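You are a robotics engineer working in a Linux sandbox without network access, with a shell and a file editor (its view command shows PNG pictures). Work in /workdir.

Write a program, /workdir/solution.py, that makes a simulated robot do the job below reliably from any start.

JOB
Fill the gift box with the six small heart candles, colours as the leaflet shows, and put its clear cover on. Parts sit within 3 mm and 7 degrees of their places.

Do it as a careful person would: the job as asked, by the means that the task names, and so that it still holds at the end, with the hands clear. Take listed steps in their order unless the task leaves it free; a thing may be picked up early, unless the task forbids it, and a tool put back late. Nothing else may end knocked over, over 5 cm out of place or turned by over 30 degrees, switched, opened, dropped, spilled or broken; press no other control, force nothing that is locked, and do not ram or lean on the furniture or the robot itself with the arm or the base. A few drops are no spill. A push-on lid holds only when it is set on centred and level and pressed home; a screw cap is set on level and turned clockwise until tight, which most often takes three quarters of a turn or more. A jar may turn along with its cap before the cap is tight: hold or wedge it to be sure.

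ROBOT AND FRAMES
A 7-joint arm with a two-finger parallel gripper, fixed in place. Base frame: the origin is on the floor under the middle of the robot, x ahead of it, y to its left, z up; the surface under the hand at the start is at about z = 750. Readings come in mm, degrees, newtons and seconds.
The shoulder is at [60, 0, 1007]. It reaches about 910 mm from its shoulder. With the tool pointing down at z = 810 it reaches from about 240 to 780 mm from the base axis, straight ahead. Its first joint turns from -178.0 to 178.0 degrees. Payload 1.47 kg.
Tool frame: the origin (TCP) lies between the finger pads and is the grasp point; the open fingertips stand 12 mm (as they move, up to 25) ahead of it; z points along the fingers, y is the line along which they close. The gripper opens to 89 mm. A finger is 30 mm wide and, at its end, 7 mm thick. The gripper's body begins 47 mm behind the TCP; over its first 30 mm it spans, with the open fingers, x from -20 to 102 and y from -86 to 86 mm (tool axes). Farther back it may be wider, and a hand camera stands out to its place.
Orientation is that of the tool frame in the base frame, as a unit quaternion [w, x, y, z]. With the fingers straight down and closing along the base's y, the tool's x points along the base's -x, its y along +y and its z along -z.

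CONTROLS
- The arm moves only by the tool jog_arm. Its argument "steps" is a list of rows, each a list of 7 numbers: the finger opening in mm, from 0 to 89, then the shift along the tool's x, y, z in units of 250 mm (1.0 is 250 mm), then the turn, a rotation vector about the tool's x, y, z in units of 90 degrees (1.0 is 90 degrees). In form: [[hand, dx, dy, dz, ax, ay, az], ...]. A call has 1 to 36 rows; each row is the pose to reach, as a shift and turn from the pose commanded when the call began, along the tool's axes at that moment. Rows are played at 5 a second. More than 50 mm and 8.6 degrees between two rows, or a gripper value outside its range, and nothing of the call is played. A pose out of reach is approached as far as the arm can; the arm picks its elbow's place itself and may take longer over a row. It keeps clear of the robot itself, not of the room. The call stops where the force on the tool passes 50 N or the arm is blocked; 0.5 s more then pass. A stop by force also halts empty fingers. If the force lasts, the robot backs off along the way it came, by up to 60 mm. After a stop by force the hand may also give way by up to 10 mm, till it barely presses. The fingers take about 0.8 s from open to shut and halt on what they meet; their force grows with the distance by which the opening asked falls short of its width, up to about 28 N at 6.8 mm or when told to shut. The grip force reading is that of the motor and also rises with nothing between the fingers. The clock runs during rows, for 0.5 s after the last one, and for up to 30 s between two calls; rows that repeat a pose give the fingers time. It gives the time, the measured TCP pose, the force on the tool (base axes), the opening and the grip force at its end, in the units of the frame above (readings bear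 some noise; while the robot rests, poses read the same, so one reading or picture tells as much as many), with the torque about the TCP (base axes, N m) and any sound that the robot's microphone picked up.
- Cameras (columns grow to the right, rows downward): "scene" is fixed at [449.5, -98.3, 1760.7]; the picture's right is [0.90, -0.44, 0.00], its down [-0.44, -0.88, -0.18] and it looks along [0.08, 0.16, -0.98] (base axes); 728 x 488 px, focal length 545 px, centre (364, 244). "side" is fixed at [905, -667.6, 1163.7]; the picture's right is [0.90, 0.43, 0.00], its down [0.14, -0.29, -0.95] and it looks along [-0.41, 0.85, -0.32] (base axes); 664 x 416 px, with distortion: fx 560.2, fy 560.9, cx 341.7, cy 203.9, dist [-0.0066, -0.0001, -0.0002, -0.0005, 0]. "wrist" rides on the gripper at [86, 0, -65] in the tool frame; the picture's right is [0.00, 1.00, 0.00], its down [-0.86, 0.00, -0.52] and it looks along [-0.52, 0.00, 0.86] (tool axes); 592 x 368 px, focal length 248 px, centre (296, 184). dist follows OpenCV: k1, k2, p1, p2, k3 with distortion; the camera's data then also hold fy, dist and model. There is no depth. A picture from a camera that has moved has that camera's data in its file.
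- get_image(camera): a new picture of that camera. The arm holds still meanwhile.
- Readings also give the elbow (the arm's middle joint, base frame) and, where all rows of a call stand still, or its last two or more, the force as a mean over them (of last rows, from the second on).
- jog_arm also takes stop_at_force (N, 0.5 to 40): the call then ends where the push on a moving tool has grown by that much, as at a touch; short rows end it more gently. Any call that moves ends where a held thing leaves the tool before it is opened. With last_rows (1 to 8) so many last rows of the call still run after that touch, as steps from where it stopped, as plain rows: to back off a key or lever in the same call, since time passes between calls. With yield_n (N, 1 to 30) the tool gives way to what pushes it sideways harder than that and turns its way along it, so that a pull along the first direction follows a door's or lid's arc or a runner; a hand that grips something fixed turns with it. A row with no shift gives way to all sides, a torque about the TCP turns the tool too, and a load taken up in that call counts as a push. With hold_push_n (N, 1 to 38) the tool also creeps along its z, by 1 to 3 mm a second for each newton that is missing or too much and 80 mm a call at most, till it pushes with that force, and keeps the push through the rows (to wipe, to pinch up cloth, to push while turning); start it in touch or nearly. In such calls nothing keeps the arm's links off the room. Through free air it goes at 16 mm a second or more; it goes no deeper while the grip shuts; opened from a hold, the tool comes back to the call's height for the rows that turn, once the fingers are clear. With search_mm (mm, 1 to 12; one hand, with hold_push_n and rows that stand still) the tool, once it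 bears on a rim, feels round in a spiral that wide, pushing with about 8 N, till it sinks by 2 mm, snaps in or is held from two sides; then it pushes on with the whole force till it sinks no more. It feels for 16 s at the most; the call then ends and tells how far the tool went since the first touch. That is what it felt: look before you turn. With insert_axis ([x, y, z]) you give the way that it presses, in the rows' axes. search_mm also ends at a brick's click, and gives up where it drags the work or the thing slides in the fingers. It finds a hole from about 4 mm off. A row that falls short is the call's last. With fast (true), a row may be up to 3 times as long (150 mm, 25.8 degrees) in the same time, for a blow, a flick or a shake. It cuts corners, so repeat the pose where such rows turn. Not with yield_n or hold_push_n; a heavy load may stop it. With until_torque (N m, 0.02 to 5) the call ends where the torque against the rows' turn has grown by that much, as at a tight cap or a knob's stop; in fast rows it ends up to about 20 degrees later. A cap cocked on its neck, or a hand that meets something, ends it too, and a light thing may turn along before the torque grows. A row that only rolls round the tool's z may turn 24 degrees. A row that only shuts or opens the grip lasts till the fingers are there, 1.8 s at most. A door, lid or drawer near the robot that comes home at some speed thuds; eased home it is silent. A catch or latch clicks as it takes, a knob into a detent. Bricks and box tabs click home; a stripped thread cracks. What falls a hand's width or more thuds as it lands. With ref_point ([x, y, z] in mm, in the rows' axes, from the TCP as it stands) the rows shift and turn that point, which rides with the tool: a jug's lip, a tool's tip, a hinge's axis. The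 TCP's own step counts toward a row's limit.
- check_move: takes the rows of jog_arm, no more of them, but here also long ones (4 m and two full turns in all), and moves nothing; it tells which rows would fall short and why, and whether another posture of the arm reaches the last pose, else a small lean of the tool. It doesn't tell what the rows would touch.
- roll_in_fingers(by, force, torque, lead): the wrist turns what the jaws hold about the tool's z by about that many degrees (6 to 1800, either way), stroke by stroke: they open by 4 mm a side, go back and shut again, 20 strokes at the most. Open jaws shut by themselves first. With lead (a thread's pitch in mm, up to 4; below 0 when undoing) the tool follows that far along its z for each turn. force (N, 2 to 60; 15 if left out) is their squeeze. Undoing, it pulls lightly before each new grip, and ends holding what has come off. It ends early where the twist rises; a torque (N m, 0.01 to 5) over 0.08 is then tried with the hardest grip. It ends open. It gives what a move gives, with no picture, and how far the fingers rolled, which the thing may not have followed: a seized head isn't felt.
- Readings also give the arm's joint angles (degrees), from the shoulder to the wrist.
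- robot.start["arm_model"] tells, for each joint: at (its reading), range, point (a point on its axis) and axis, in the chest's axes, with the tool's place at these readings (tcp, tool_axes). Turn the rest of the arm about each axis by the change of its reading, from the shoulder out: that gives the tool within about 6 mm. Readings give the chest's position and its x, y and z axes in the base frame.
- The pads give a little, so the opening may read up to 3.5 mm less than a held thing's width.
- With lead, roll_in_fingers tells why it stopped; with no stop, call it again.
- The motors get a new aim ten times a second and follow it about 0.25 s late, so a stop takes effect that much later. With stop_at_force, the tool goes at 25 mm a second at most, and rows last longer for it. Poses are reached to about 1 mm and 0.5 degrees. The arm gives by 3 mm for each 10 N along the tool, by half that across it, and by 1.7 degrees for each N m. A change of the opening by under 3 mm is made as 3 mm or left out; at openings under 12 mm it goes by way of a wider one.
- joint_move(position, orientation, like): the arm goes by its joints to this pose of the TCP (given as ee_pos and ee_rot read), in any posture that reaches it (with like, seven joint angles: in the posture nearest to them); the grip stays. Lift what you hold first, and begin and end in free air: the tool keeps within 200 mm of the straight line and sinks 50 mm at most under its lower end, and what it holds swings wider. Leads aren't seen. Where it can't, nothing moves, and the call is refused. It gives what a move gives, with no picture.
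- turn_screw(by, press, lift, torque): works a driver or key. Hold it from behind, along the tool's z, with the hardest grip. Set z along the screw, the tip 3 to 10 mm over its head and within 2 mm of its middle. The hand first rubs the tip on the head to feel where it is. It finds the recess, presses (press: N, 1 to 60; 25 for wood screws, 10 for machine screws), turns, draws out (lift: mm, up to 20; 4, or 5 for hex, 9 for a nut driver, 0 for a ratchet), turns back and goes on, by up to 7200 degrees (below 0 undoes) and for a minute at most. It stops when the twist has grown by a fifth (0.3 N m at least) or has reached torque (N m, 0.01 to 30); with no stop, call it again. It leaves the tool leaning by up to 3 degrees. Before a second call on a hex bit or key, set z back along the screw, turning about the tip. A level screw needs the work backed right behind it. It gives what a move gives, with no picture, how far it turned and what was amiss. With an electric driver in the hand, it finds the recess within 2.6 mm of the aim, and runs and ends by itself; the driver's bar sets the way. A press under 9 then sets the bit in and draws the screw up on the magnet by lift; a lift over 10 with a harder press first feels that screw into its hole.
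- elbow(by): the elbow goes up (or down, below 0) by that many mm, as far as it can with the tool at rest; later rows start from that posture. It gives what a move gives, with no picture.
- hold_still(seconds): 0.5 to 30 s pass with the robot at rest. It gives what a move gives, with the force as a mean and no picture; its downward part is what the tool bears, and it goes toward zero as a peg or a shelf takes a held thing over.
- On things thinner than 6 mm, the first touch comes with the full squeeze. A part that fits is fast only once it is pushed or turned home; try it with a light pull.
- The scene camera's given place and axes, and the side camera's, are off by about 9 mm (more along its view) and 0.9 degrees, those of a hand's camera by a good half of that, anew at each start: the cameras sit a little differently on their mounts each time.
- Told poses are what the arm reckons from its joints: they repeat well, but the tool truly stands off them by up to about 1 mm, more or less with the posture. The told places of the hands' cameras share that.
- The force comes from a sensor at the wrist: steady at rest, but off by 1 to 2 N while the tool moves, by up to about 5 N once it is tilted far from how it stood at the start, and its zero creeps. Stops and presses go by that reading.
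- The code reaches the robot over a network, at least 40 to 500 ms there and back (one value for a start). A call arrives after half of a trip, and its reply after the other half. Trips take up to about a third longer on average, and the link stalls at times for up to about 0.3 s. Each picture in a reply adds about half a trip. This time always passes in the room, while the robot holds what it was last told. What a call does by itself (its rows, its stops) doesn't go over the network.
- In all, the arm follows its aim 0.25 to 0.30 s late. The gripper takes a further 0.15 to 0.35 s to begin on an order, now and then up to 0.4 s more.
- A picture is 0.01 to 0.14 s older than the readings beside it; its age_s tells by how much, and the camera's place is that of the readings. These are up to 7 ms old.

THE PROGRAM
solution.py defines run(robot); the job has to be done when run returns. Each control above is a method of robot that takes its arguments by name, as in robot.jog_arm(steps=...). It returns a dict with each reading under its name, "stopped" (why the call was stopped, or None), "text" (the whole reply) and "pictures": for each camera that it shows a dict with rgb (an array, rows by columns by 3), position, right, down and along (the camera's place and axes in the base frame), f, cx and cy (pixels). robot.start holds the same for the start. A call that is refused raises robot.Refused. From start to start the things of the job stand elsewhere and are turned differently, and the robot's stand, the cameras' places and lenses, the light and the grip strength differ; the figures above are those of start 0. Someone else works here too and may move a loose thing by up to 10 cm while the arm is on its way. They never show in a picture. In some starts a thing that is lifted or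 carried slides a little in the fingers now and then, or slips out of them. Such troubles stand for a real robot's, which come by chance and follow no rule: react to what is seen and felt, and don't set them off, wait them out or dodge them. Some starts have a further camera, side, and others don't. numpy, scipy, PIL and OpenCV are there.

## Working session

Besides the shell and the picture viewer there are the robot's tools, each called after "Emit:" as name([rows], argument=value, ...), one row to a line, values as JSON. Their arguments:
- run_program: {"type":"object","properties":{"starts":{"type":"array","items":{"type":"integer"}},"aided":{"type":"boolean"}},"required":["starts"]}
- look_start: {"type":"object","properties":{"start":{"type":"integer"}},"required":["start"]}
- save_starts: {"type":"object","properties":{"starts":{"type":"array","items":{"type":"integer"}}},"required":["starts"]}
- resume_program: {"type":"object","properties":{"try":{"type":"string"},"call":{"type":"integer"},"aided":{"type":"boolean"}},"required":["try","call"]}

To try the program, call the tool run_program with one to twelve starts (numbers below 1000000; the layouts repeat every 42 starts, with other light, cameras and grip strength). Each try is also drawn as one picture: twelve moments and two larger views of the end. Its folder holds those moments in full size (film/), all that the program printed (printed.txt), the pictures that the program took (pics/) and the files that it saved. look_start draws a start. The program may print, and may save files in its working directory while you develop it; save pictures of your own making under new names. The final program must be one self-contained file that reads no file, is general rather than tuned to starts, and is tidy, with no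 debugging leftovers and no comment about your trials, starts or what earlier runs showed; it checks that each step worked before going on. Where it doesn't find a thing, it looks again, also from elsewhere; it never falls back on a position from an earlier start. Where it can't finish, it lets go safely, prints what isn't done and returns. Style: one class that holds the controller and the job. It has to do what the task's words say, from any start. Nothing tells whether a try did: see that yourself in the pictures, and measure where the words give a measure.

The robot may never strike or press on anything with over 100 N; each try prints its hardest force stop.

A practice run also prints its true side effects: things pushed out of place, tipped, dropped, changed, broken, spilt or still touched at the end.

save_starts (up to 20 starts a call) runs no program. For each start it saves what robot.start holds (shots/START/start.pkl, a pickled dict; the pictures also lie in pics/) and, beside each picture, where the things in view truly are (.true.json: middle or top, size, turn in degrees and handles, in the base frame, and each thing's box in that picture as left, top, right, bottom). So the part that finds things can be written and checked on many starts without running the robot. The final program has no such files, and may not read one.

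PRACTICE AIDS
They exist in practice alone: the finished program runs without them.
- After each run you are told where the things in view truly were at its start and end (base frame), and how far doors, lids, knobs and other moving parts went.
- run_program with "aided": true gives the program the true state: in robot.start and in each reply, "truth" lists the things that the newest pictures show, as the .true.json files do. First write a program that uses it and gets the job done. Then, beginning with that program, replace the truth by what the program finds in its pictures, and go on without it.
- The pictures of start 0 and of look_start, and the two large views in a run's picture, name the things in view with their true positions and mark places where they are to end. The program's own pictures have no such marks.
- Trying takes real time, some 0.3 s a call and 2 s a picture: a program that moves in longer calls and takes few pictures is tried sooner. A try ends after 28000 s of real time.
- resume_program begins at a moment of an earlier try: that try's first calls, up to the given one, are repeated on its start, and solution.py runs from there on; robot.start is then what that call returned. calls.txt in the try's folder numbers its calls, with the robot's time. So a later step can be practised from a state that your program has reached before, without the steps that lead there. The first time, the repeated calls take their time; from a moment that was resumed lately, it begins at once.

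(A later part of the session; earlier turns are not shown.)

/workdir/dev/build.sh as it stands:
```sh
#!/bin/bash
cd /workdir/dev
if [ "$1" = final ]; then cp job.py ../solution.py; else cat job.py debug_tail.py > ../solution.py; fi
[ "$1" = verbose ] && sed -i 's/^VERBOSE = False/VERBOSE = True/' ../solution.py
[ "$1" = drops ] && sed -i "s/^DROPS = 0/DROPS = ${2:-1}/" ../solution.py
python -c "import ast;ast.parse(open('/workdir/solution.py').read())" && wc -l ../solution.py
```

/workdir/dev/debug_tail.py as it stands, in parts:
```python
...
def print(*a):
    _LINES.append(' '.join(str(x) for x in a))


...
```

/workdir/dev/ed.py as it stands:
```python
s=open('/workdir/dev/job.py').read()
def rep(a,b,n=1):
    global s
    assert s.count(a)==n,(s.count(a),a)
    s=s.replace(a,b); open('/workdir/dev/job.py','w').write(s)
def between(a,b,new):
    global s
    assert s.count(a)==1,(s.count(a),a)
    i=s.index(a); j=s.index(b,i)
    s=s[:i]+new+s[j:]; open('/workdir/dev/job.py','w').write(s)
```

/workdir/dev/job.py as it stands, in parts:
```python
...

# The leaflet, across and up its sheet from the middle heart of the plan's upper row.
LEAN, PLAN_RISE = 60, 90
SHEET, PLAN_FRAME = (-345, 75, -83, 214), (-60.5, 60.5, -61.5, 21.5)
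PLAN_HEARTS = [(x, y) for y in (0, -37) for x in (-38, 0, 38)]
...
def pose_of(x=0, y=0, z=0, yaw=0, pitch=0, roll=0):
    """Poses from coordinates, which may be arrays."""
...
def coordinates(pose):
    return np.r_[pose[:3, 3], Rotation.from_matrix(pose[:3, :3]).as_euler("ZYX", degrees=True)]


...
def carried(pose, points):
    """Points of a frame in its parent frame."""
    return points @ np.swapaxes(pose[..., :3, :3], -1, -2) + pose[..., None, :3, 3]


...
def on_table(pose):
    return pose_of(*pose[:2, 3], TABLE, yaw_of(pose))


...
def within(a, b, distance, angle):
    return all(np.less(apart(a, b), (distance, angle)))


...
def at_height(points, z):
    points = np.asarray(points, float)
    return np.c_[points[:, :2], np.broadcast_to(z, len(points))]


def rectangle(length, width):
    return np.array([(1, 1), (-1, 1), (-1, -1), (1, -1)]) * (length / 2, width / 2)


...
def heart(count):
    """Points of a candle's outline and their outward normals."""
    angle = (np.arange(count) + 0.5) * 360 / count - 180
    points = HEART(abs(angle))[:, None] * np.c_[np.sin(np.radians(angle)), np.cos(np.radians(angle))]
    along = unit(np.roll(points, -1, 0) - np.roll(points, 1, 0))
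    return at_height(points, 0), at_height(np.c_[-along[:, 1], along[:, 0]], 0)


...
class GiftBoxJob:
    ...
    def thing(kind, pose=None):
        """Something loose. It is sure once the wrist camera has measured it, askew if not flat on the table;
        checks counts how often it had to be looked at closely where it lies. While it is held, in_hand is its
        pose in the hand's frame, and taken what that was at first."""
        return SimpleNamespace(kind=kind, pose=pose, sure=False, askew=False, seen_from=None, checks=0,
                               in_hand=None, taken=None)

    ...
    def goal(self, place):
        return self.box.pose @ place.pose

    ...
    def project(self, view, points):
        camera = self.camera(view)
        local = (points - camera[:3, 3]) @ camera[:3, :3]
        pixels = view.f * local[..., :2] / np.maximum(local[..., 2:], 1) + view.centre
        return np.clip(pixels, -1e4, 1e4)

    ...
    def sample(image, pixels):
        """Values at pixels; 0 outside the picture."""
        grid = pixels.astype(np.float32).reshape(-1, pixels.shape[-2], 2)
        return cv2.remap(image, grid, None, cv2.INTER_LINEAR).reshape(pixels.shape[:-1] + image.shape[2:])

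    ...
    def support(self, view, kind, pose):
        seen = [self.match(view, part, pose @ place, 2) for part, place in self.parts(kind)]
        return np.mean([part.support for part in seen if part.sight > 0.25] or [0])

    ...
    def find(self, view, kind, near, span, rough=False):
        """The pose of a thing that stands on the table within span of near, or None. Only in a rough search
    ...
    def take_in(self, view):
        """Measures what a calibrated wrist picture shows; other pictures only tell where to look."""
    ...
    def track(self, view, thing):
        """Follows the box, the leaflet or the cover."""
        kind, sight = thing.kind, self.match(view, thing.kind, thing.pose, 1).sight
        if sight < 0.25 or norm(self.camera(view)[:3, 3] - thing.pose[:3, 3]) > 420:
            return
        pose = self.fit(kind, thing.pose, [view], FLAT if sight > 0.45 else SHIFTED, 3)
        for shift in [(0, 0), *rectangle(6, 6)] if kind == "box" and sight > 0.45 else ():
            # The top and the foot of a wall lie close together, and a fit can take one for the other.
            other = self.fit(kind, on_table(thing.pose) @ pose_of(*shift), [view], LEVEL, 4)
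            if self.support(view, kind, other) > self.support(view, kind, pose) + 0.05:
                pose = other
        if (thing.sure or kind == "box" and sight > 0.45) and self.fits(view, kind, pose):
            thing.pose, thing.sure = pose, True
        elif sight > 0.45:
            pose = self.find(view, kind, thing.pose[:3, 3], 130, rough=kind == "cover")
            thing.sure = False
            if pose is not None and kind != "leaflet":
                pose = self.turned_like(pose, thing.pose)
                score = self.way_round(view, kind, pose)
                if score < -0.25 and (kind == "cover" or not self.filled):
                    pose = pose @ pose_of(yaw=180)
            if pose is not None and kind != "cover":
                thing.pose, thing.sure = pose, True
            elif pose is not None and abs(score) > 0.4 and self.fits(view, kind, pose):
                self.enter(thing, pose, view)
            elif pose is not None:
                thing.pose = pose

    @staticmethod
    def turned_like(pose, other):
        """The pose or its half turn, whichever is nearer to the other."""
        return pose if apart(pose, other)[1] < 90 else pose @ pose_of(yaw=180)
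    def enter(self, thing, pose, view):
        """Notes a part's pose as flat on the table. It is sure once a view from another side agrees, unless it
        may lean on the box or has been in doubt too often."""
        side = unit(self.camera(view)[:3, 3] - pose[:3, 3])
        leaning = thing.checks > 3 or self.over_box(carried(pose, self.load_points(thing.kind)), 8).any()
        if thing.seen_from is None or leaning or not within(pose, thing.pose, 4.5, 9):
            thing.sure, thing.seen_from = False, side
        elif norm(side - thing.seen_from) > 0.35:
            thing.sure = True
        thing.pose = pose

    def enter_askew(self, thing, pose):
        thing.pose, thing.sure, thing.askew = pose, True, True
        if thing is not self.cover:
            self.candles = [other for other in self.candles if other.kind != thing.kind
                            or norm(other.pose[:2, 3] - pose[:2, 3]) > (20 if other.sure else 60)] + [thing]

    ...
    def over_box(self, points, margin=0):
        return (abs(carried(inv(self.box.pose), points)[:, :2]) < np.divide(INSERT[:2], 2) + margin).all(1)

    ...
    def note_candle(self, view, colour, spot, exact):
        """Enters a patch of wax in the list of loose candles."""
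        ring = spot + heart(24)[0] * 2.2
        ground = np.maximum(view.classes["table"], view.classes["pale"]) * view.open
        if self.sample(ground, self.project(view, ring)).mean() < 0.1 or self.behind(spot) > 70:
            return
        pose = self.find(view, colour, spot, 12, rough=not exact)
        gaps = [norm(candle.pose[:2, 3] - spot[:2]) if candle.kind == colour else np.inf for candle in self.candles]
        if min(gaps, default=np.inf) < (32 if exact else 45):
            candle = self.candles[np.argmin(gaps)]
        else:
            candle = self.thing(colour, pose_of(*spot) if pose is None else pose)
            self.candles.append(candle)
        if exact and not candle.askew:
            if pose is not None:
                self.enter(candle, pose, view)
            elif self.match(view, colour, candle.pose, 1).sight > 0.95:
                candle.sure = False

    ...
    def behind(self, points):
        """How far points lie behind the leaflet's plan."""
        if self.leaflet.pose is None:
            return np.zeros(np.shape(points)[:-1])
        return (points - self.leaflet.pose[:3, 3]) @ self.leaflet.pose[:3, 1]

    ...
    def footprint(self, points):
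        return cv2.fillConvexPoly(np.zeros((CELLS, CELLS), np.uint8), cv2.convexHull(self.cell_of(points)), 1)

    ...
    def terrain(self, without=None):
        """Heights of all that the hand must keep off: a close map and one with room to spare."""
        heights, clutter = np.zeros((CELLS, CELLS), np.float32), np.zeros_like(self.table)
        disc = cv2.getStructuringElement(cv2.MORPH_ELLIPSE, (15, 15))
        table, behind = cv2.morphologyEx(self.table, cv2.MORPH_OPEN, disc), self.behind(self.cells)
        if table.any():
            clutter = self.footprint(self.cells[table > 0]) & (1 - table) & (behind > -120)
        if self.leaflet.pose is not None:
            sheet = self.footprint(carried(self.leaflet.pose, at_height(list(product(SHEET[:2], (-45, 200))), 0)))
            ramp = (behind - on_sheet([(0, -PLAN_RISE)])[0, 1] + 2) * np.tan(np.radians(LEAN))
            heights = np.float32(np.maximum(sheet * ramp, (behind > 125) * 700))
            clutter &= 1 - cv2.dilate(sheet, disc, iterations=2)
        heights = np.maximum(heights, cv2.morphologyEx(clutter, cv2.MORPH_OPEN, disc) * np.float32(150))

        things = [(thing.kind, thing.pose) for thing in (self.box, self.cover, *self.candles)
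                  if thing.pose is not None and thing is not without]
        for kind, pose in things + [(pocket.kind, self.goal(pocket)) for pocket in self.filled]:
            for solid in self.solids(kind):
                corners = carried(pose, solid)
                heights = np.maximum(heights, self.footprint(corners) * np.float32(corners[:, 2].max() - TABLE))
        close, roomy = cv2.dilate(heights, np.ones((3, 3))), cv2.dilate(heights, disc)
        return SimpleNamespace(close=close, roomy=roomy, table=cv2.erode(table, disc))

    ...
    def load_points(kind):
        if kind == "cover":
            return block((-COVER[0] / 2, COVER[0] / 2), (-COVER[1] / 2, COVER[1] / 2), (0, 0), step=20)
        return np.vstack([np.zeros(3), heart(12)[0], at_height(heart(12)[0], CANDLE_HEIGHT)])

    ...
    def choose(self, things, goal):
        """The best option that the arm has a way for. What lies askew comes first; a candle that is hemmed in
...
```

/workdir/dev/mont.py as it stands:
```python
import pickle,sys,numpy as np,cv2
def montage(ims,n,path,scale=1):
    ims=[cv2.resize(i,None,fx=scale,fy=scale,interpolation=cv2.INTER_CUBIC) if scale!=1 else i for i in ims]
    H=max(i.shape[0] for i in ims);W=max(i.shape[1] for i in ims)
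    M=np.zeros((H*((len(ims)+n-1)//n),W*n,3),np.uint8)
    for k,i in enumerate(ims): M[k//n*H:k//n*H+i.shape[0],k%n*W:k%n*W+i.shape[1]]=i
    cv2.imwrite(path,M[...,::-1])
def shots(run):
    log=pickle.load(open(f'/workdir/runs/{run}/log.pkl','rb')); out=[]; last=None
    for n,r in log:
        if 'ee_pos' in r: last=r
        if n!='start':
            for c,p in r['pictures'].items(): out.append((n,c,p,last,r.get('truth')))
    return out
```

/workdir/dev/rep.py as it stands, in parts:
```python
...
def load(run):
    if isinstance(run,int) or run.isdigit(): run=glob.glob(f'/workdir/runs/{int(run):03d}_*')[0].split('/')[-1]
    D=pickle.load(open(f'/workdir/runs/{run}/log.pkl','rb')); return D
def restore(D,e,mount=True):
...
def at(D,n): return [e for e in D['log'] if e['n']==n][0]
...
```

```bash
cd /workdir/dev && export OMP_NUM_THREADS=1 && python - <<'EOF'
from ed import *
rep('''        if self.sample(ground, self.project(view, ring)).mean() < 0.1 or self.behind(spot) > 70:
            return
        pose = self.find(view, colour, spot, 12, rough=not exact)
''','''        if self.sample(ground, self.project(view, ring)).mean() < 0.1 or norm(spot - self.middle) > 520:
            return
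        pose = self.find(view, colour, spot, 12, rough=not exact)
        if self.behind(spot) > (WALL - 70 if pose is None else WALL - 5):
            return
''')
rep("(behind > 125) * 700","(behind > WALL) * 700")
rep('''# The leaflet, across and up its sheet from the middle heart of the plan's upper row.
LEAN, PLAN_RISE = 60, 90
''','''# The leaflet, across and up its sheet from the middle heart of the plan's upper row. It stands
# before the wall, and the table is free as far as WALL behind that heart.
LEAN, PLAN_RISE, WALL = 60, 90, 138
''')
EOF
cat > t24.py <<'EOF'
from rep import *
from multiprocessing import Pool
def one(r):
    D=load(r); e=[e for e in D['log'] if e['step']=='approach'][0]; J,v=restore(D,e); L=J.leaflet.pose; Li=inv(L)
    first=[t for t in D['log'][0]['truth'] if 'candle' in t['name']]
    P=np.array([t['centre'] for t in first],float)
    far=norm(P[:,:2]-J.middle[:2],axis=1).max(); Q=carried(Li,P)
    rng=np.random.default_rng(0); res=[]
    p=Q[Q[:,1].argmax()]
    J.stand_by=None
    for k in range(8):
        while 1:
            a=rng.uniform(0,np.pi); q=p[:2]+rng.uniform(60,100)*np.array([np.cos(a),np.sin(a)])
            if q[1]<125 and (q[0]<-345-40 or q[1]<-45-30): break
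        c=J.thing('red',L@pose_of(*q,0,rng.uniform(0,360))); c.sure=True; J.candles=[c]
        J.table|=J.footprint(carried(c.pose,at_height(rectangle(71,71),0)))
        try: g=J.choose([c],J.goal(J.pockets[4])); o='A' if c.askew else 'R' if g.rest is not None else 'D'
        except RuntimeError: o='-'
        res.append(o+str(q.round().astype(int).tolist())+'r%d'%norm(c.pose[:2,3]-J.shoulder[:2]) if o=='-' else o)
    return r,int(far),p[:2].round(),' '.join(res)
if __name__=='__main__':
    R=[d.split('/')[-1] for d in sorted(glob.glob('/workdir/runs/02[23]_*'))]
    with Pool(2) as P:
        for o in P.map(one,R): print(*o)
EOF
time python t24.py
```

```text
022_start13 283 [-413.   22.] A D -[-427, 119]r815 D D D D R
022_start18 222 [-400.   14.] D D -[-414, 110]r754 R D D R D
022_start19 300 [-402.   16.] R D -[-416, 112]r815 R R D R D
022_start23 274 [-477.  -15.] D D D D D D D D
022_start24 370 [-507.   24.] A R -[-537, 109]r685 D D D A A
022_start25 280 [-428.   22.] D D -[-441, 119]r770 D R -[-392, 115]r778 A A
023_start1 234 [-490.   -6.] D D R D D A D A
023_start12 264 [-412.  -42.] D D D D D D D D
023_start14 256 [-482.  -55.] D D D D D D D D
023_start26 210 [-394.  -52.] D D D D D D D D
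023_start27 316 [-424.   26.] A D -[-438, 123]r777 A D -[-389, 120]r785 A A
023_start28 240 [-479.   17.] D R R D D A A A
023_start29 259 [-469.   25.] A D -[-483, 122]r741 -[-389, 75]r710 A A A D
023_start55 299 [-414.   21.] A D -[-428, 118]r816 D D D D R
023_start58 285 [-450.   36.] -[-479, 100]r892 A A -[-459, 107]r901 -[-493, 109]r900 R -[-492, 98]r889 -[-502, 98]r887
023_start63 231 [-445.  -40.] D D D D D R D D
023_start8 278 [-451.  -10.] D D A D D D D D
023_start9 386 [-459.    2.] D D A D D D D D
real	1m22.031s
user	2m34.064s
sys	0m2.041s
```

```bash
cd /workdir/dev && export OMP_NUM_THREADS=1 && python - <<'EOF'
from ed import *
rep("heights = np.float32(np.maximum(sheet * ramp, (behind > WALL) * 700))","heights = np.float32(np.maximum(sheet * ramp, 0))")
rep('''        close, roomy = cv2.dilate(heights, np.ones((3, 3))), cv2.dilate(heights, disc)
''','''        close, roomy = (np.where(behind > WALL, 700, cv2.dilate(heights, room)) for room in (np.ones((3, 3)), disc))
''')
EOF
python t24.py; cat > t8.py <<'EOF'
from rep import *
D=load('023_start27'); e=at(D,126); J,v=restore(D,e); J.opening=61
J.take_in(v)
for c in J.candles: print(c.kind,coordinates(c.pose),c.sure)
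e=at(D,333); J,v=restore(D,e); J.take_in(v)
for c in J.candles: print(c.kind,coordinates(c.pose),c.sure)
c=[c for c in J.candles if c.kind=='red'][0]; c.sure=True
g=J.choose([c],J.goal(J.pockets[4])); print(coordinates(g.pose),g.cost,g.rest,c.askew)
D=load('023_start26')
for n in (207,209,211,250,253):
    e=at(D,n); J,v=restore(D,e); J.track(v,J.box); print(n,J.box.sure,coordinates(J.box.pose),J.support(v,'box',J.box.pose), J.find(v,'box',J.box.pose[:3,3],130) is not None)
EOF
python t8.py; grep -h MOVED ../runs/0{17,2}*/debug.txt | grep -c "tilt 0"; grep -n "out of reach" -B6 -A6 ../runs/023_start8/debug.txt | cut -c1-200
```

```text
022_start13 283 [-413.   22.] D D -[-427, 119]r815 D D D D D
022_start18 222 [-400.   14.] D D -[-414, 110]r754 D D D D D
022_start19 300 [-402.   16.] R D -[-416, 112]r815 R R D R D
022_start23 274 [-477.  -15.] D D D D D D D D
022_start24 370 [-507.   24.] D R D D D D D D
022_start25 280 [-428.   22.] D D -[-441, 119]r770 D D -[-392, 115]r778 D D
023_start1 234 [-490.   -6.] D D R D D A D A
023_start12 264 [-412.  -42.] D D D D D D D D
023_start14 256 [-482.  -55.] D D D D D D D D
023_start26 210 [-394.  -52.] D D D D D D D D
023_start27 316 [-424.   26.] D D -[-438, 123]r777 D D -[-389, 120]r785 D R
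023_start28 240 [-479.   17.] D R D D D A R A
023_start29 259 [-469.   25.] D D -[-483, 122]r741 A R D D D
023_start55 299 [-414.   21.] A D -[-428, 118]r816 D D D D D
023_start58 285 [-450.   36.] -[-479, 100]r892 A A -[-459, 107]r901 -[-493, 109]r900 R -[-492, 98]r889 -[-502, 98]r887
023_start63 231 [-445.  -40.] D D D D D R D D
023_start8 278 [-451.  -10.] D D D D D D D D
023_start9 386 [-459.    2.] D D D D D D D D
purple [582.5 413.2 750.  133.8   0.    0. ] True
purple [582.  412.9 750.  133.3   0.    0. ] True
red [703.9 399.5 750.   93.9   0.    0. ] False
[  0.1   9.5  38.6 100.   20.   -0. ] 6.672298579416892 None False
207 False [690.3  64.8 750.  -46.1   0.    0. ] 0.2731523895102607 False
209 True [688.9  61.  750.  -45.9   0.    0. ] 0.7655920720147938 True
211 True [687.9  61.6 750.  -45.9   0.    0. ] 0.7006699537113196 True
250 True [688.7  61.6 750.  -45.9   0.    0. ] 0.7832007804925076 True
253 True [687.1  60.6 750.  -46.    0.    0. ] 0.7331864831828673 True
86
73-  [132] SITS True [-0.1 -0.6  1.3] sup0.88/0.82 [-1.8 -1.4 -0. ] yaw1.4 tilt0 t 195.1
74-  [132] SITS True [0.7 0.9 0.4] sup0.99/0.45 [-0.4 -2.5 -0. ] yaw0.6 tilt0 t 195.1
75-  [132] SITS True [0.7 0.9 0.4] sup0.98/0.40 [-0.1 -1.8 -0. ] yaw0.5 tilt0 t 195.1
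76-  [132] SITS True [-0.2  0.7  0. ] sup0.90/0.69 [-0.6 -1.5 -0. ] yaw0.2 tilt0 t 195.1
77-  [134] SITS True [-0.5 -0.1 -0.9] sup0.88/0.69 [-0.6 -1.7 -0. ] yaw1.0 tilt0 t 198.5
78-  [139] confirm 2 sure cover[ 781.8 -179.     0.  -140.5    0.     0. ] err[-0.2 -1.   0. ] yaw0.5 tilt0
79:Setback with the cover: it is out of reach
80-  [142] lower(sits) left -0.1 [0.2 0.5]
81-  [146] confirm 2 sure cover[ 780.9 -179.1    0.  -140.5    0.     0. ] err[-1.1 -1.1  0. ] yaw0.5 tilt0
82-[146] CHOOSE cover [ 780.9 -179.1 -140.5] grip [ 70.4  90.  -15. ] stage None 0.1s
83-  hover cover[ 780.4 -178.9    0.  -140.6    0.     0. ] err[-1.6 -0.9  0. ] yaw0.4 tilt0
84-  [150] lower(pick) left -0.2 [-0.6  0.1]
85-  held w 50.0 vs plan [-0.8 -0.6  0.5 -0.  -0.4 -0.3]grep: ../runs/017*/debug.txt: No such file or directory
```

```bash
cd /workdir/dev && export OMP_NUM_THREADS=1 && python - <<'EOF'
from ed import *
rep('''        leaning = thing.checks > 3 or self.over_box(carried(pose, self.load_points(thing.kind)), 8).any()
        if thing.seen_from is None or leaning or not within(pose, thing.pose, 4.5, 9):
''','''        leaning = thing.checks > 3 or self.over_box(carried(pose, self.load_points(thing.kind)), 8).any()
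        if thing.seen_from is None or (leaning and not thing.sure) or not within(pose, thing.pose, 4.5, 9):
''')
rep('''        if pose is not None:
            self.enter_askew(thing, pose)

''','''        if pose is not None:
            self.enter_askew(thing, pose)
            if thing.checks <= 3 and within(pose, on_table(pose), 2.5, 4):
                thing.pose, thing.askew, thing.seen_from = on_table(pose), False, pose[:3, 2]

''')
EOF
grep -n "did not go" -B24 -A3 ../runs/023_start63/debug.txt | cut -c1-200; sed -n '/\[140\] NOT THERE/,+8p;/\[199\] NOT THERE/,+8p' ../runs/023_start58/debug.txt | cut -c1-220;  grep -n "NOT THERE" -B3 ../runs/023_start58/debug.txt | cut -c1-200
```

```text
55-  [105] jog_arm n=6 t=174.7 pos=[700.9, 84.6, 824.7] w=31.1 F=[-0.1, 0.2, 0.2] q=[10, 43, -4, 78, 3, 59, -41] stopped in row 6: the held thing left the tool; the commanded pose is 
56-Setback with the red candle: it slipped out of the fingers
57-  [107] lower(insert) left 0.0 [0. 0.]
58-  EXAMINE [109, 111, 114] near [695.  87.] ('red[694.8  79.4   9.4 -46.    0.7   0.6] err[-0.2  1.2  0.4] yaw-0.0 tilt0', 'lean 1', [0.87, 0.94, 0.77]) 2.7s
59-  [114] confirm 3 sure red[694.8  79.4   9.4 -46.    0.7   0.6] err[-0.2  1.2  0.4] yaw-0.0 tilt0
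60-[114] CHOOSE purple [623.1 232.2 128.9] grip [ 37. -90.   5.] stage None 0.2s
61-  hover purple[621.7 231.6   0.  127.1   0.    0. ] err[-1.3  0.6  0. ] yaw0.1 tilt0
62-  [119] lower(pick) left 0.1 [-0.2  0.4]
63-  held w 46.9 vs plan [ 0.5 -1.9  0.  -0.4  0.2 -0.1]
64-  [125] inhand CHANGE[-0.3 -1.3  0.8 -0.2  0.2 -1.2] sup0.77>0.93 purple [-0.5 -0.4  1.2] yaw-0.2 tilt0 | box [0.2 1.3 0.5] yaw-0.1 tilt0 0.78
65-  [128] inhand same sup0.90>0.90 purple [-0.5 -1.1  1. ] yaw-0.2 tilt1 | box [0.2 1.3 0.5] yaw-0.1 tilt0 0.76
66-  [130] lower(insert) left 12.4 [ 0.1 -0.3]
67-  [132] inhand same sup0.89>0.89 purple [-0.4  0.1  1.6] yaw0.1 tilt1 | box [0.4 0.5 0.5] yaw-0.1 tilt0 0.75
68-  [134] lower(insert) left 11.9 [ 0.2 -0.2]
69-  [136] inhand CHANGE[-0.1 -1.   0.8  0.3 -0.5 -0.5] sup0.89>0.98 purple [-1.1 -0.9  1.5] yaw0.4 tilt1 | box [0.7 0.6 0.5] yaw0.0 tilt0 0.75
70-  [138] lower(insert) left 11.7 [ 0.5 -0.2]
71-  [140] inhand same sup0.95>0.95 purple [-1.7 -0.8  1.6] yaw-0.1 tilt2 | box [1.1 0.8 0.5] yaw0.1 tilt0 0.76
72-  [143] inhand same sup0.96>0.96 purple [-1.  -1.1  2.1] yaw0.2 tilt2 | box [0.9 0.8 0.5] yaw0.1 tilt0 0.74
73-  [145] lower(insert) left 14.2 [0.5 0.1]
74-  [147] inhand same sup0.97>0.97 purple [-1.3 -1.1  1.8] yaw0.2 tilt2 | box [0.1 0.9 0.5] yaw0.2 tilt0 0.75
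75-  [150] inhand same sup0.95>0.95 purple [-0.8 -0.6  2. ] yaw0.2 tilt2 | box [0.1 0.9 0.5] yaw0.2 tilt0 0.76
76-  [152] lower(insert) left 14.4 [-0.  -0.3]
77-  [154] inhand same sup0.97>0.97 purple [-1.5 -1.2  2.6] yaw0.1 tilt3 | box [0.  1.  0.5] yaw0.1 tilt0 0.74
78-  [156] lower(insert) left 14.2 [0.4 0.2]
79:Setback with the purple candle: it did not go into its place
80-  [159] lower(insert) left 0.8 [0.5 0.3]
81-  [161] lower(put_down) left 13.4 [0.8 0.2]
82-  [164] MOVED small purple heart candle [690.0, -51.0, 762.0] 20.0 tilt 0
  [140] NOT THERE
  EXAMINE [142, 144, 146] near [734.2 488.8] ('red[734.2 489.1   1.  -47.5   1.8   2.5] err[-1.   0.5  1. ] yaw0.5 tilt0', 'lean 3', [0.95, 0.88, 0.93]) 3.1s
  [146] confirm 3 sure red[734.2 489.1   1.  -47.5   1.8   2.5] err[-1.   0.5  1. ] yaw0.5 tilt0
[146] CHOOSE red [734.2 489.1 -47.5] grip [ 28.2  90.  -37.5] stage [ 556.7  419.6 -110. ] 0.7s
  hover red[734.2 489.1   1.  -47.5   1.8   2.5] err[-1.   0.5  1. ] yaw0.5 tilt0
  [150] lower(pick) left 0.7 [0.3 0.1]
  held w 46.8 vs plan [ 0.1 -1.5 -1.1 -0.   0.1 -0. ]
  [155] lower(put_down) left 13.8 [0.5 0.1]
  [158] MOVED small red heart candle [559.0, 420.0, 762.0] -110.0 tilt 0
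  [199] NOT THERE
  EXAMINE [201, 203, 205] near [888.7   7.1] ('cover[888.4   6.2  -1.3  45.5  -0.5  -1. ] err[-1.1  0.4 -1.3] yaw0.5 tilt0', 'lean 1', [0.79, 0.73, 0.7]) 1.4s
  [205] confirm 3 sure cover[888.4   6.2  -1.3  45.5  -0.5  -1. ] err[-1.1  0.4 -1.3] yaw0.5 tilt0
[205] CHOOSE cover [888.4   6.2  45.5] grip [ 72.2 -45.  -30. ] stage [599.4 378.6  20. ] 0.3s
  hover cover[888.4   6.2  -1.3  45.5  -0.5  -1. ] err[-1.1  0.4 -1.3] yaw0.5 tilt0
  [209] lower(pick) left -0.1 [0.5 0.1]
  held w 46.0 vs plan [-1.8  0.4 -0.   0.1 -0.2  0.1]
  [214] lower(put_down) left 10.9 [-0.6  0.4]
  [217] MOVED clear gift box cover [602.0, 380.0, 780.0] 18.0 tilt 0
13-  [16] confirm 1 sure red[734.1 488.2   0.  -47.4   0.    0. ] err[-0.9  0.2  0. ] yaw0.6 tilt0
14-[16] CHOOSE red [628.9 106.8 159.4] grip [ 37.7  90.  -10. ] stage None 0.4s
15-  [19] MOVED small red heart candle [685.0, 54.0, 762.0] 160.0 tilt 0
16:  [19] NOT THERE
--
70-  [135] lower(insert) left 3.1 [ 0.5 -0.2]
71-  [138] SITS True [0.7 0.2 1.6] sup0.97/0.68 [ 0.1  0.2 -0. ] yaw1.6 tilt0 t 251.5
72-[138] CHOOSE red [732.2 490.9 -48.1] grip [ 38.7 110.  -45. ] stage None 0.4s
73:  [140] NOT THERE
--
104-  [195] SITS True [ 0.5 -0.7  0.2] sup0.91/0.68 [ 0.8  0.5 -0. ] yaw1.1 tilt0 t 350.1
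105-  [197] SITS True [-0.1  0.5  2. ] sup0.92/0.68 [ 0.1  0.7 -0. ] yaw1.8 tilt0 t 353.8
106-[197] CHOOSE cover [889.3   9.1  45.4] grip [ 72.2 -45.  -35. ] stage [599.4 378.6  20. ] 0.2s
107:  [199] NOT THERE
```

```bash
cd /workdir/dev && ./build.sh
```

```text
1550 ../solution.py
```

Emit:
run_program(starts=[26,27,58,63,9,25,29,68,69,44,46,47], aided=true)

```text
start 26: the program ran to its end; ended at 290 s after 190 calls; force stops 0; side effects: none; picture: runs/024_start26/film.png
truly, at the start (base frame, mm): heart gift box middle [692.0, 61.0, 759.0], turned -47.0 degrees; small red heart candle middle [660.0, -103.0, 762.0], turned -55.0 degrees; small purple heart candle middle [564.0, 282.0, 762.0], turned 133.0 degrees; small teal heart candle middle [538.0, 12.0, 762.0], turned 40.0 degrees; small teal heart candle middle [514.0, 160.0, 762.0], turned -119.0 degrees; small red heart candle middle [643.0, 245.0, 762.0], turned -64.0 degrees; small purple heart candle middle [442.0, 202.0, 762.0], turned -178.0 degrees; clear gift box cover middle [832.0, -100.0, 780.0], turned 45.0 degrees
truly, at the end (base frame, mm): heart gift box middle [692.0, 62.0, 759.0], turned -46.0 degrees; small red heart candle middle [668.0, 134.0, 771.0], turned -46.0 degrees; small purple heart candle middle [716.0, 85.0, 771.0], turned -47.0 degrees; small teal heart candle middle [764.0, 33.0, 771.0], turned -46.0 degrees; small teal heart candle middle [618.0, 88.0, 771.0], turned -47.0 degrees; small red heart candle middle [666.0, 37.0, 771.0], turned -46.0 degrees; small purple heart candle middle [715.0, -14.0, 771.0], turned -47.0 degrees; clear gift box cover middle [693.0, 62.0, 785.0], turned -46.0 degrees
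The box is filled and its cover is on. calls 190 clock 290.1 cpu 19

start 27: the program ran to its end; ended at 283 s after 175 calls; force stops 0; side effects: none; picture: runs/024_start27/film.png
truly, at the start (base frame, mm): heart gift box middle [635.0, 43.0, 759.0], turned -151.0 degrees; small red heart candle middle [455.0, 110.0, 762.0], turned -179.0 degrees; small purple heart candle middle [521.0, 194.0, 762.0], turned 175.0 degrees; small teal heart candle middle [333.0, 147.0, 762.0], turned -10.0 degrees; small teal heart candle middle [537.0, 307.0, 762.0], turned -53.0 degrees; small red heart candle middle [645.0, 359.0, 762.0], turned 92.0 degrees; small purple heart candle middle [582.0, 414.0, 762.0], turned 134.0 degrees; clear gift box cover middle [803.0, -85.0, 780.0], turned -134.0 degrees; toy frog middle [529.0, 534.0, 814.0], turned -59.0 degrees; toy owl middle [573.0, 575.0, 846.0], turned -59.0 degrees; toy mouse middle [498.0, 574.0, 803.0], turned -59.0 degrees; toy pig middle [539.0, 608.0, 847.0], turned -59.0 degrees; toy duck middle [475.0, 600.0, 792.0], turned -53.0 degrees; clear display stand middle [500.0, 608.0, 783.0], turned -45.0 degrees; toy crab middle [440.0, 618.0, 797.0], turned -53.0 degrees; toy chick middle [505.0, 644.0, 847.0], turned -59.0 degrees
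truly, at the end (base frame, mm): heart gift box middle [635.0, 43.0, 759.0], turned -151.0 degrees; small red heart candle middle [712.0, 49.0, 771.0], turned -151.0 degrees; small purple heart candle middle [650.0, 15.0, 771.0], turned -151.0 degrees; small teal heart candle middle [678.0, 109.0, 771.0], turned -151.0 degrees; small teal heart candle middle [589.0, -19.0, 771.0], turned -151.0 degrees; small red heart candle middle [617.0, 74.0, 771.0], turned -150.0 degrees; small purple heart candle middle [557.0, 40.0, 771.0], turned -151.0 degrees; clear gift box cover middle [635.0, 43.0, 785.0], turned -151.0 degrees
The box is filled and its cover is on. calls 175 clock 283.3 cpu 19

start 58: the program ran to its end; ended at 343 s after 188 calls; force stops 0; side effects: none; picture: runs/024_start58/film.png
truly, at the start (base frame, mm): heart gift box middle [743.0, 185.0, 759.0], turned -46.0 degrees; small red heart candle middle [735.0, 488.0, 762.0], turned -48.0 degrees; small purple heart candle middle [631.0, 347.0, 762.0], turned 71.0 degrees; small teal heart candle middle [575.0, 172.0, 762.0], turned -120.0 degrees; small teal heart candle middle [586.0, 448.0, 762.0], turned 107.0 degrees; small red heart candle middle [628.0, 106.0, 762.0], turned 158.0 degrees; small purple heart candle middle [511.0, 255.0, 762.0], turned 16.0 degrees; clear gift box cover middle [889.0, 6.0, 780.0], turned 45.0 degrees
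truly, at the end (base frame, mm): heart gift box middle [744.0, 185.0, 759.0], turned -46.0 degrees; small red heart candle middle [719.0, 161.0, 771.0], turned -46.0 degrees; small purple heart candle middle [768.0, 111.0, 771.0], turned -47.0 degrees; small teal heart candle middle [816.0, 158.0, 771.0], turned -45.0 degrees; small teal heart candle middle [670.0, 212.0, 771.0], turned -45.0 degrees; small red heart candle middle [718.0, 258.0, 771.0], turned -45.0 degrees; small purple heart candle middle [767.0, 208.0, 771.0], turned -46.0 degrees; clear gift box cover middle [745.0, 186.0, 785.0], turned -46.0 degrees
The box is filled and its cover is on. calls 188 clock 342.4 cpu 19

start 63: the program ran to its end; ended at 339 s after 217 calls; force stops 0; side effects: none; picture: runs/024_start63/film.png
truly, at the start (base frame, mm): heart gift box middle [719.0, 105.0, 759.0], turned -43.0 degrees; small red heart candle middle [609.0, 6.0, 762.0], turned -69.0 degrees; small purple heart candle middle [623.0, 231.0, 762.0], turned 127.0 degrees; small teal heart candle middle [462.0, 150.0, 762.0], turned -37.0 degrees; small teal heart candle middle [534.0, 320.0, 762.0], turned -48.0 degrees; small red heart candle middle [645.0, 335.0, 762.0], turned 82.0 degrees; small purple heart candle middle [533.0, 106.0, 762.0], turned 40.0 degrees; clear gift box cover middle [855.0, -99.0, 780.0], turned 43.0 degrees; toy frog middle [600.0, 534.0, 814.0], turned -59.0 degrees
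truly, at the end (base frame, mm): heart gift box middle [721.0, 107.0, 759.0], turned -43.0 degrees; small red heart candle middle [697.0, 80.0, 771.0], turned -43.0 degrees; small purple heart candle middle [748.0, 34.0, 771.0], turned -43.0 degrees; small teal heart candle middle [645.0, 129.0, 771.0], turned -42.0 degrees; small teal heart candle middle [794.0, 83.0, 771.0], turned -43.0 degrees; small red heart candle middle [692.0, 178.0, 771.0], turned -42.0 degrees; small purple heart candle middle [742.0, 130.0, 771.0], turned -42.0 degrees; clear gift box cover middle [720.0, 106.0, 785.0], turned -43.0 degrees
The box is filled and its cover is on. calls 217 clock 338.8 cpu 20

start 9: the program ran to its end; ended at 305 s after 159 calls; force stops 0; side effects: none; picture: runs/024_start9/film.png
truly, at the start (base frame, mm): heart gift box middle [641.0, 33.0, 759.0], turned -45.0 degrees; small red heart candle middle [519.0, -9.0, 762.0], turned -135.0 degrees; small purple heart candle middle [599.0, 309.0, 762.0], turned 142.0 degrees; small teal heart candle middle [461.0, 226.0, 762.0], turned -41.0 degrees; small teal heart candle middle [417.0, 96.0, 762.0], turned -134.0 degrees; small red heart candle middle [508.0, 170.0, 762.0], turned -111.0 degrees; small purple heart candle middle [575.0, -89.0, 762.0], turned 157.0 degrees; clear gift box cover middle [768.0, -182.0, 780.0], turned 48.0 degrees; gift box leaflet middle [860.0, 106.0, 883.0], turned -47.0 degrees
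truly, at the end (base frame, mm): heart gift box middle [643.0, 35.0, 759.0], turned -45.0 degrees; small red heart candle middle [617.0, 9.0, 771.0], turned -45.0 degrees; small purple heart candle middle [666.0, 58.0, 771.0], turned -44.0 degrees; small teal heart candle middle [568.0, 59.0, 771.0], turned -46.0 degrees; small teal heart candle middle [716.0, 9.0, 771.0], turned -43.0 degrees; small red heart candle middle [615.0, 107.0, 771.0], turned -45.0 degrees; small purple heart candle middle [667.0, -40.0, 771.0], turned -45.0 degrees; clear gift box cover middle [643.0, 35.0, 785.0], turned -45.0 degrees; gift box leaflet middle [860.0, 106.0, 883.0], turned -47.0 degrees
The box is filled and its cover is on. calls 159 clock 304.6 cpu 15

start 25: the program ran to its end; ended at 280 s after 161 calls; force stops 0; side effects: none; picture: runs/024_start25/film.png
truly, at the start (base frame, mm): heart gift box middle [632.0, 135.0, 759.0], turned -45.0 degrees; small red heart candle middle [556.0, 305.0, 762.0], turned -15.0 degrees; small purple heart candle middle [504.0, 18.0, 762.0], turned 107.0 degrees; small teal heart candle middle [589.0, -37.0, 762.0], turned -162.0 degrees; small teal heart candle middle [382.0, 188.0, 762.0], turned 50.0 degrees; small red heart candle middle [638.0, 357.0, 762.0], turned -122.0 degrees; small purple heart candle middle [489.0, 240.0, 762.0], turned -83.0 degrees; clear gift box cover middle [784.0, -83.0, 780.0], turned 41.0 degrees
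truly, at the end (base frame, mm): heart gift box middle [634.0, 136.0, 759.0], turned -44.0 degrees; small red heart candle middle [606.0, 208.0, 771.0], turned -44.0 degrees; small purple heart candle middle [658.0, 160.0, 771.0], turned -44.0 degrees; small teal heart candle middle [706.0, 110.0, 771.0], turned -43.0 degrees; small teal heart candle middle [558.0, 160.0, 771.0], turned -45.0 degrees; small red heart candle middle [609.0, 111.0, 771.0], turned -43.0 degrees; small purple heart candle middle [659.0, 62.0, 771.0], turned -44.0 degrees; clear gift box cover middle [634.0, 136.0, 785.0], turned -44.0 degrees; gift box leaflet middle [870.0, 175.0, 883.0], turned -45.0 degrees
The box is filled and its cover is on. calls 161 clock 279.8 cpu 15

start 29: the program ran to its end; ended at 289 s after 200 calls; force stops 0; side effects: none; picture: runs/024_start29/film.png
truly, at the start (base frame, mm): heart gift box middle [606.0, 140.0, 759.0], turned -45.0 degrees; small red heart candle middle [525.0, 341.0, 762.0], turned -117.0 degrees; small purple heart candle middle [302.0, 203.0, 762.0], turned -29.0 degrees; small teal heart candle middle [467.0, 82.0, 762.0], turned 1.0 degrees; small teal heart candle middle [555.0, 417.0, 762.0], turned -50.0 degrees; small red heart candle middle [454.0, 274.0, 762.0], turned -2.0 degrees; small purple heart candle middle [374.0, 173.0, 762.0], turned -55.0 degrees; clear gift box cover middle [730.0, -64.0, 780.0], turned 44.0 degrees
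truly, at the end (base frame, mm): heart gift box middle [606.0, 138.0, 759.0], turned -45.0 degrees; small red heart candle middle [580.0, 113.0, 771.0], turned -45.0 degrees; small purple heart candle middle [629.0, 161.0, 771.0], turned -44.0 degrees; small teal heart candle middle [678.0, 112.0, 771.0], turned -45.0 degrees; small teal heart candle middle [531.0, 164.0, 771.0], turned -46.0 degrees; small red heart candle middle [579.0, 211.0, 771.0], turned -46.0 degrees; small purple heart candle middle [630.0, 63.0, 771.0], turned -46.0 degrees; clear gift box cover middle [606.0, 138.0, 785.0], turned -45.0 degrees; gift box leaflet middle [822.0, 212.0, 883.0], turned -43.0 degrees
The box is filled and its cover is on. calls 200 clock 289.3 cpu 17

start 68: the program ran to its end; ended at 254 s after 159 calls; force stops 0; side effects: none; picture: runs/024_start68/film.png
truly, at the start (base frame, mm): heart gift box middle [692.0, 61.0, 759.0], turned -47.0 degrees; small red heart candle middle [660.0, -103.0, 762.0], turned -55.0 degrees; small purple heart candle middle [564.0, 282.0, 762.0], turned 133.0 degrees; small teal heart candle middle [538.0, 12.0, 762.0], turned 40.0 degrees; small teal heart candle middle [514.0, 160.0, 762.0], turned -119.0 degrees; small red heart candle middle [643.0, 245.0, 762.0], turned -64.0 degrees; small purple heart candle middle [442.0, 202.0, 762.0], turned -178.0 degrees; clear gift box cover middle [832.0, -100.0, 780.0], turned 45.0 degrees
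truly, at the end (base frame, mm): heart gift box middle [692.0, 61.0, 759.0], turned -47.0 degrees; small red heart candle middle [668.0, 135.0, 771.0], turned -47.0 degrees; small purple heart candle middle [716.0, 84.0, 771.0], turned -46.0 degrees; small teal heart candle middle [763.0, 32.0, 771.0], turned -47.0 degrees; small teal heart candle middle [618.0, 88.0, 771.0], turned -47.0 degrees; small red heart candle middle [666.0, 37.0, 771.0], turned -47.0 degrees; small purple heart candle middle [714.0, -14.0, 771.0], turned -47.0 degrees; clear gift box cover middle [692.0, 61.0, 785.0], turned -47.0 degrees
The box is filled and its cover is on. calls 159 clock 254.4 cpu 16

start 69: the program ran to its end; ended at 318 s after 182 calls; force stops 0; side effects: none; picture: runs/024_start69/film.png
truly, at the start (base frame, mm): heart gift box middle [635.0, 43.0, 759.0], turned -151.0 degrees; small red heart candle middle [455.0, 110.0, 762.0], turned -179.0 degrees; small purple heart candle middle [521.0, 194.0, 762.0], turned 175.0 degrees; small teal heart candle middle [333.0, 147.0, 762.0], turned -10.0 degrees; small teal heart candle middle [537.0, 307.0, 762.0], turned -53.0 degrees; small red heart candle middle [645.0, 359.0, 762.0], turned 92.0 degrees; small purple heart candle middle [582.0, 414.0, 762.0], turned 134.0 degrees; clear gift box cover middle [803.0, -85.0, 780.0], turned -134.0 degrees
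truly, at the end (base frame, mm): heart gift box middle [635.0, 43.0, 759.0], turned -151.0 degrees; small red heart candle middle [617.0, 74.0, 771.0], turned -151.0 degrees; small purple heart candle middle [651.0, 15.0, 771.0], turned -151.0 degrees; small teal heart candle middle [679.0, 108.0, 771.0], turned -151.0 degrees; small teal heart candle middle [590.0, -19.0, 771.0], turned -151.0 degrees; small red heart candle middle [712.0, 48.0, 771.0], turned -151.0 degrees; small purple heart candle middle [657.0, 471.0, 762.0], turned 129.0 degrees; clear gift box cover middle [803.0, -85.0, 780.0], turned -134.0 degrees; gift box leaflet middle [870.0, 175.0, 883.0], turned -45.0 degrees
Not done: 1 of the candles, and the cover. calls 182 clock 318.2 cpu 65

start 44: the program ran to its end; ended at 489 s after 276 calls; force stops 0; side effects: none; picture: runs/024_start44/film.png
truly, at the start (base frame, mm): heart gift box middle [673.0, 134.0, 759.0], turned -40.0 degrees; small red heart candle middle [550.0, 61.0, 762.0], turned 137.0 degrees; small purple heart candle middle [446.0, 318.0, 762.0], turned -175.0 degrees; small teal heart candle middle [546.0, 395.0, 762.0], turned -40.0 degrees; small teal heart candle middle [558.0, 292.0, 762.0], turned -166.0 degrees; small red heart candle middle [401.0, 238.0, 762.0], turned -63.0 degrees; small purple heart candle middle [493.0, 106.0, 762.0], turned 159.0 degrees; clear gift box cover middle [800.0, -40.0, 780.0], turned 44.0 degrees
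truly, at the end (base frame, mm): heart gift box middle [674.0, 133.0, 759.0], turned -41.0 degrees; small red heart candle middle [651.0, 107.0, 771.0], turned -40.0 degrees; small purple heart candle middle [694.0, 157.0, 771.0], turned -41.0 degrees; small teal heart candle middle [748.0, 112.0, 771.0], turned -40.0 degrees; small teal heart candle middle [597.0, 151.0, 771.0], turned -40.0 degrees; small red heart candle middle [641.0, 203.0, 771.0], turned -40.0 degrees; small purple heart candle middle [703.0, 60.0, 771.0], turned -41.0 degrees; clear gift box cover middle [673.0, 133.0, 785.0], turned -40.0 degrees
truly, parts that move: pink table drawer slides from 0 (shut) to 210 (open) mm: 0 at the start, 0 to 0 on the way, 0 at the end
The box is filled and its cover is on. calls 276 clock 488.6 cpu 34

start 46: the program ran to its end; ended at 242 s after 160 calls; force stops 0; side effects: none; picture: runs/024_start46/film.png
truly, at the start (base frame, mm): heart gift box middle [639.0, 171.0, 759.0], turned -39.0 degrees; small red heart candle middle [501.0, 113.0, 762.0], turned 48.0 degrees; small purple heart candle middle [476.0, 257.0, 762.0], turned -29.0 degrees; small teal heart candle middle [373.0, 214.0, 762.0], turned 103.0 degrees; small teal heart candle middle [567.0, 38.0, 762.0], turned -12.0 degrees; small red heart candle middle [590.0, 406.0, 762.0], turned 148.0 degrees; small purple heart candle middle [464.0, 397.0, 762.0], turned -32.0 degrees; clear gift box cover middle [764.0, -35.0, 780.0], turned 52.0 degrees; toy frog middle [529.0, 605.0, 814.0], turned -59.0 degrees
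truly, at the end (base frame, mm): heart gift box middle [640.0, 173.0, 759.0], turned -38.0 degrees; small red heart candle middle [605.0, 242.0, 771.0], turned -38.0 degrees; small purple heart candle middle [673.0, 102.0, 771.0], turned -38.0 degrees; small teal heart candle middle [563.0, 188.0, 771.0], turned -38.0 degrees; small teal heart candle middle [715.0, 155.0, 771.0], turned -38.0 degrees; small red heart candle middle [618.0, 145.0, 771.0], turned -37.0 degrees; small purple heart candle middle [660.0, 199.0, 771.0], turned -37.0 degrees; clear gift box cover middle [639.0, 173.0, 785.0], turned -38.0 degrees
The box is filled and its cover is on. calls 160 clock 241.6 cpu 16

start 47: the program ran to its end; ended at 254 s after 165 calls; force stops 0; side effects: none; picture: runs/024_start47/film.png
truly, at the start (base frame, mm): heart gift box middle [708.0, 179.0, 759.0], turned -52.0 degrees; small red heart candle middle [564.0, 414.0, 762.0], turned 54.0 degrees; small purple heart candle middle [638.0, 50.0, 762.0], turned 99.0 degrees; small teal heart candle middle [514.0, 248.0, 762.0], turned -81.0 degrees; small teal heart candle middle [623.0, 335.0, 762.0], turned -146.0 degrees; small red heart candle middle [557.0, 114.0, 762.0], turned -118.0 degrees; small purple heart candle middle [420.0, 287.0, 762.0], turned -32.0 degrees; clear gift box cover middle [836.0, -7.0, 780.0], turned 47.0 degrees
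truly, at the end (base frame, mm): heart gift box middle [708.0, 179.0, 759.0], turned -52.0 degrees; small red heart candle middle [689.0, 254.0, 771.0], turned -51.0 degrees; small purple heart candle middle [734.0, 199.0, 771.0], turned -50.0 degrees; small teal heart candle middle [636.0, 212.0, 771.0], turned -52.0 degrees; small teal heart candle middle [777.0, 144.0, 771.0], turned -51.0 degrees; small red heart candle middle [679.0, 157.0, 771.0], turned -52.0 degrees; small purple heart candle middle [724.0, 102.0, 771.0], turned -52.0 degrees; clear gift box cover middle [708.0, 179.0, 785.0], turned -51.0 degrees
The box is filled and its cover is on. calls 165 clock 254.1 cpu 18
```

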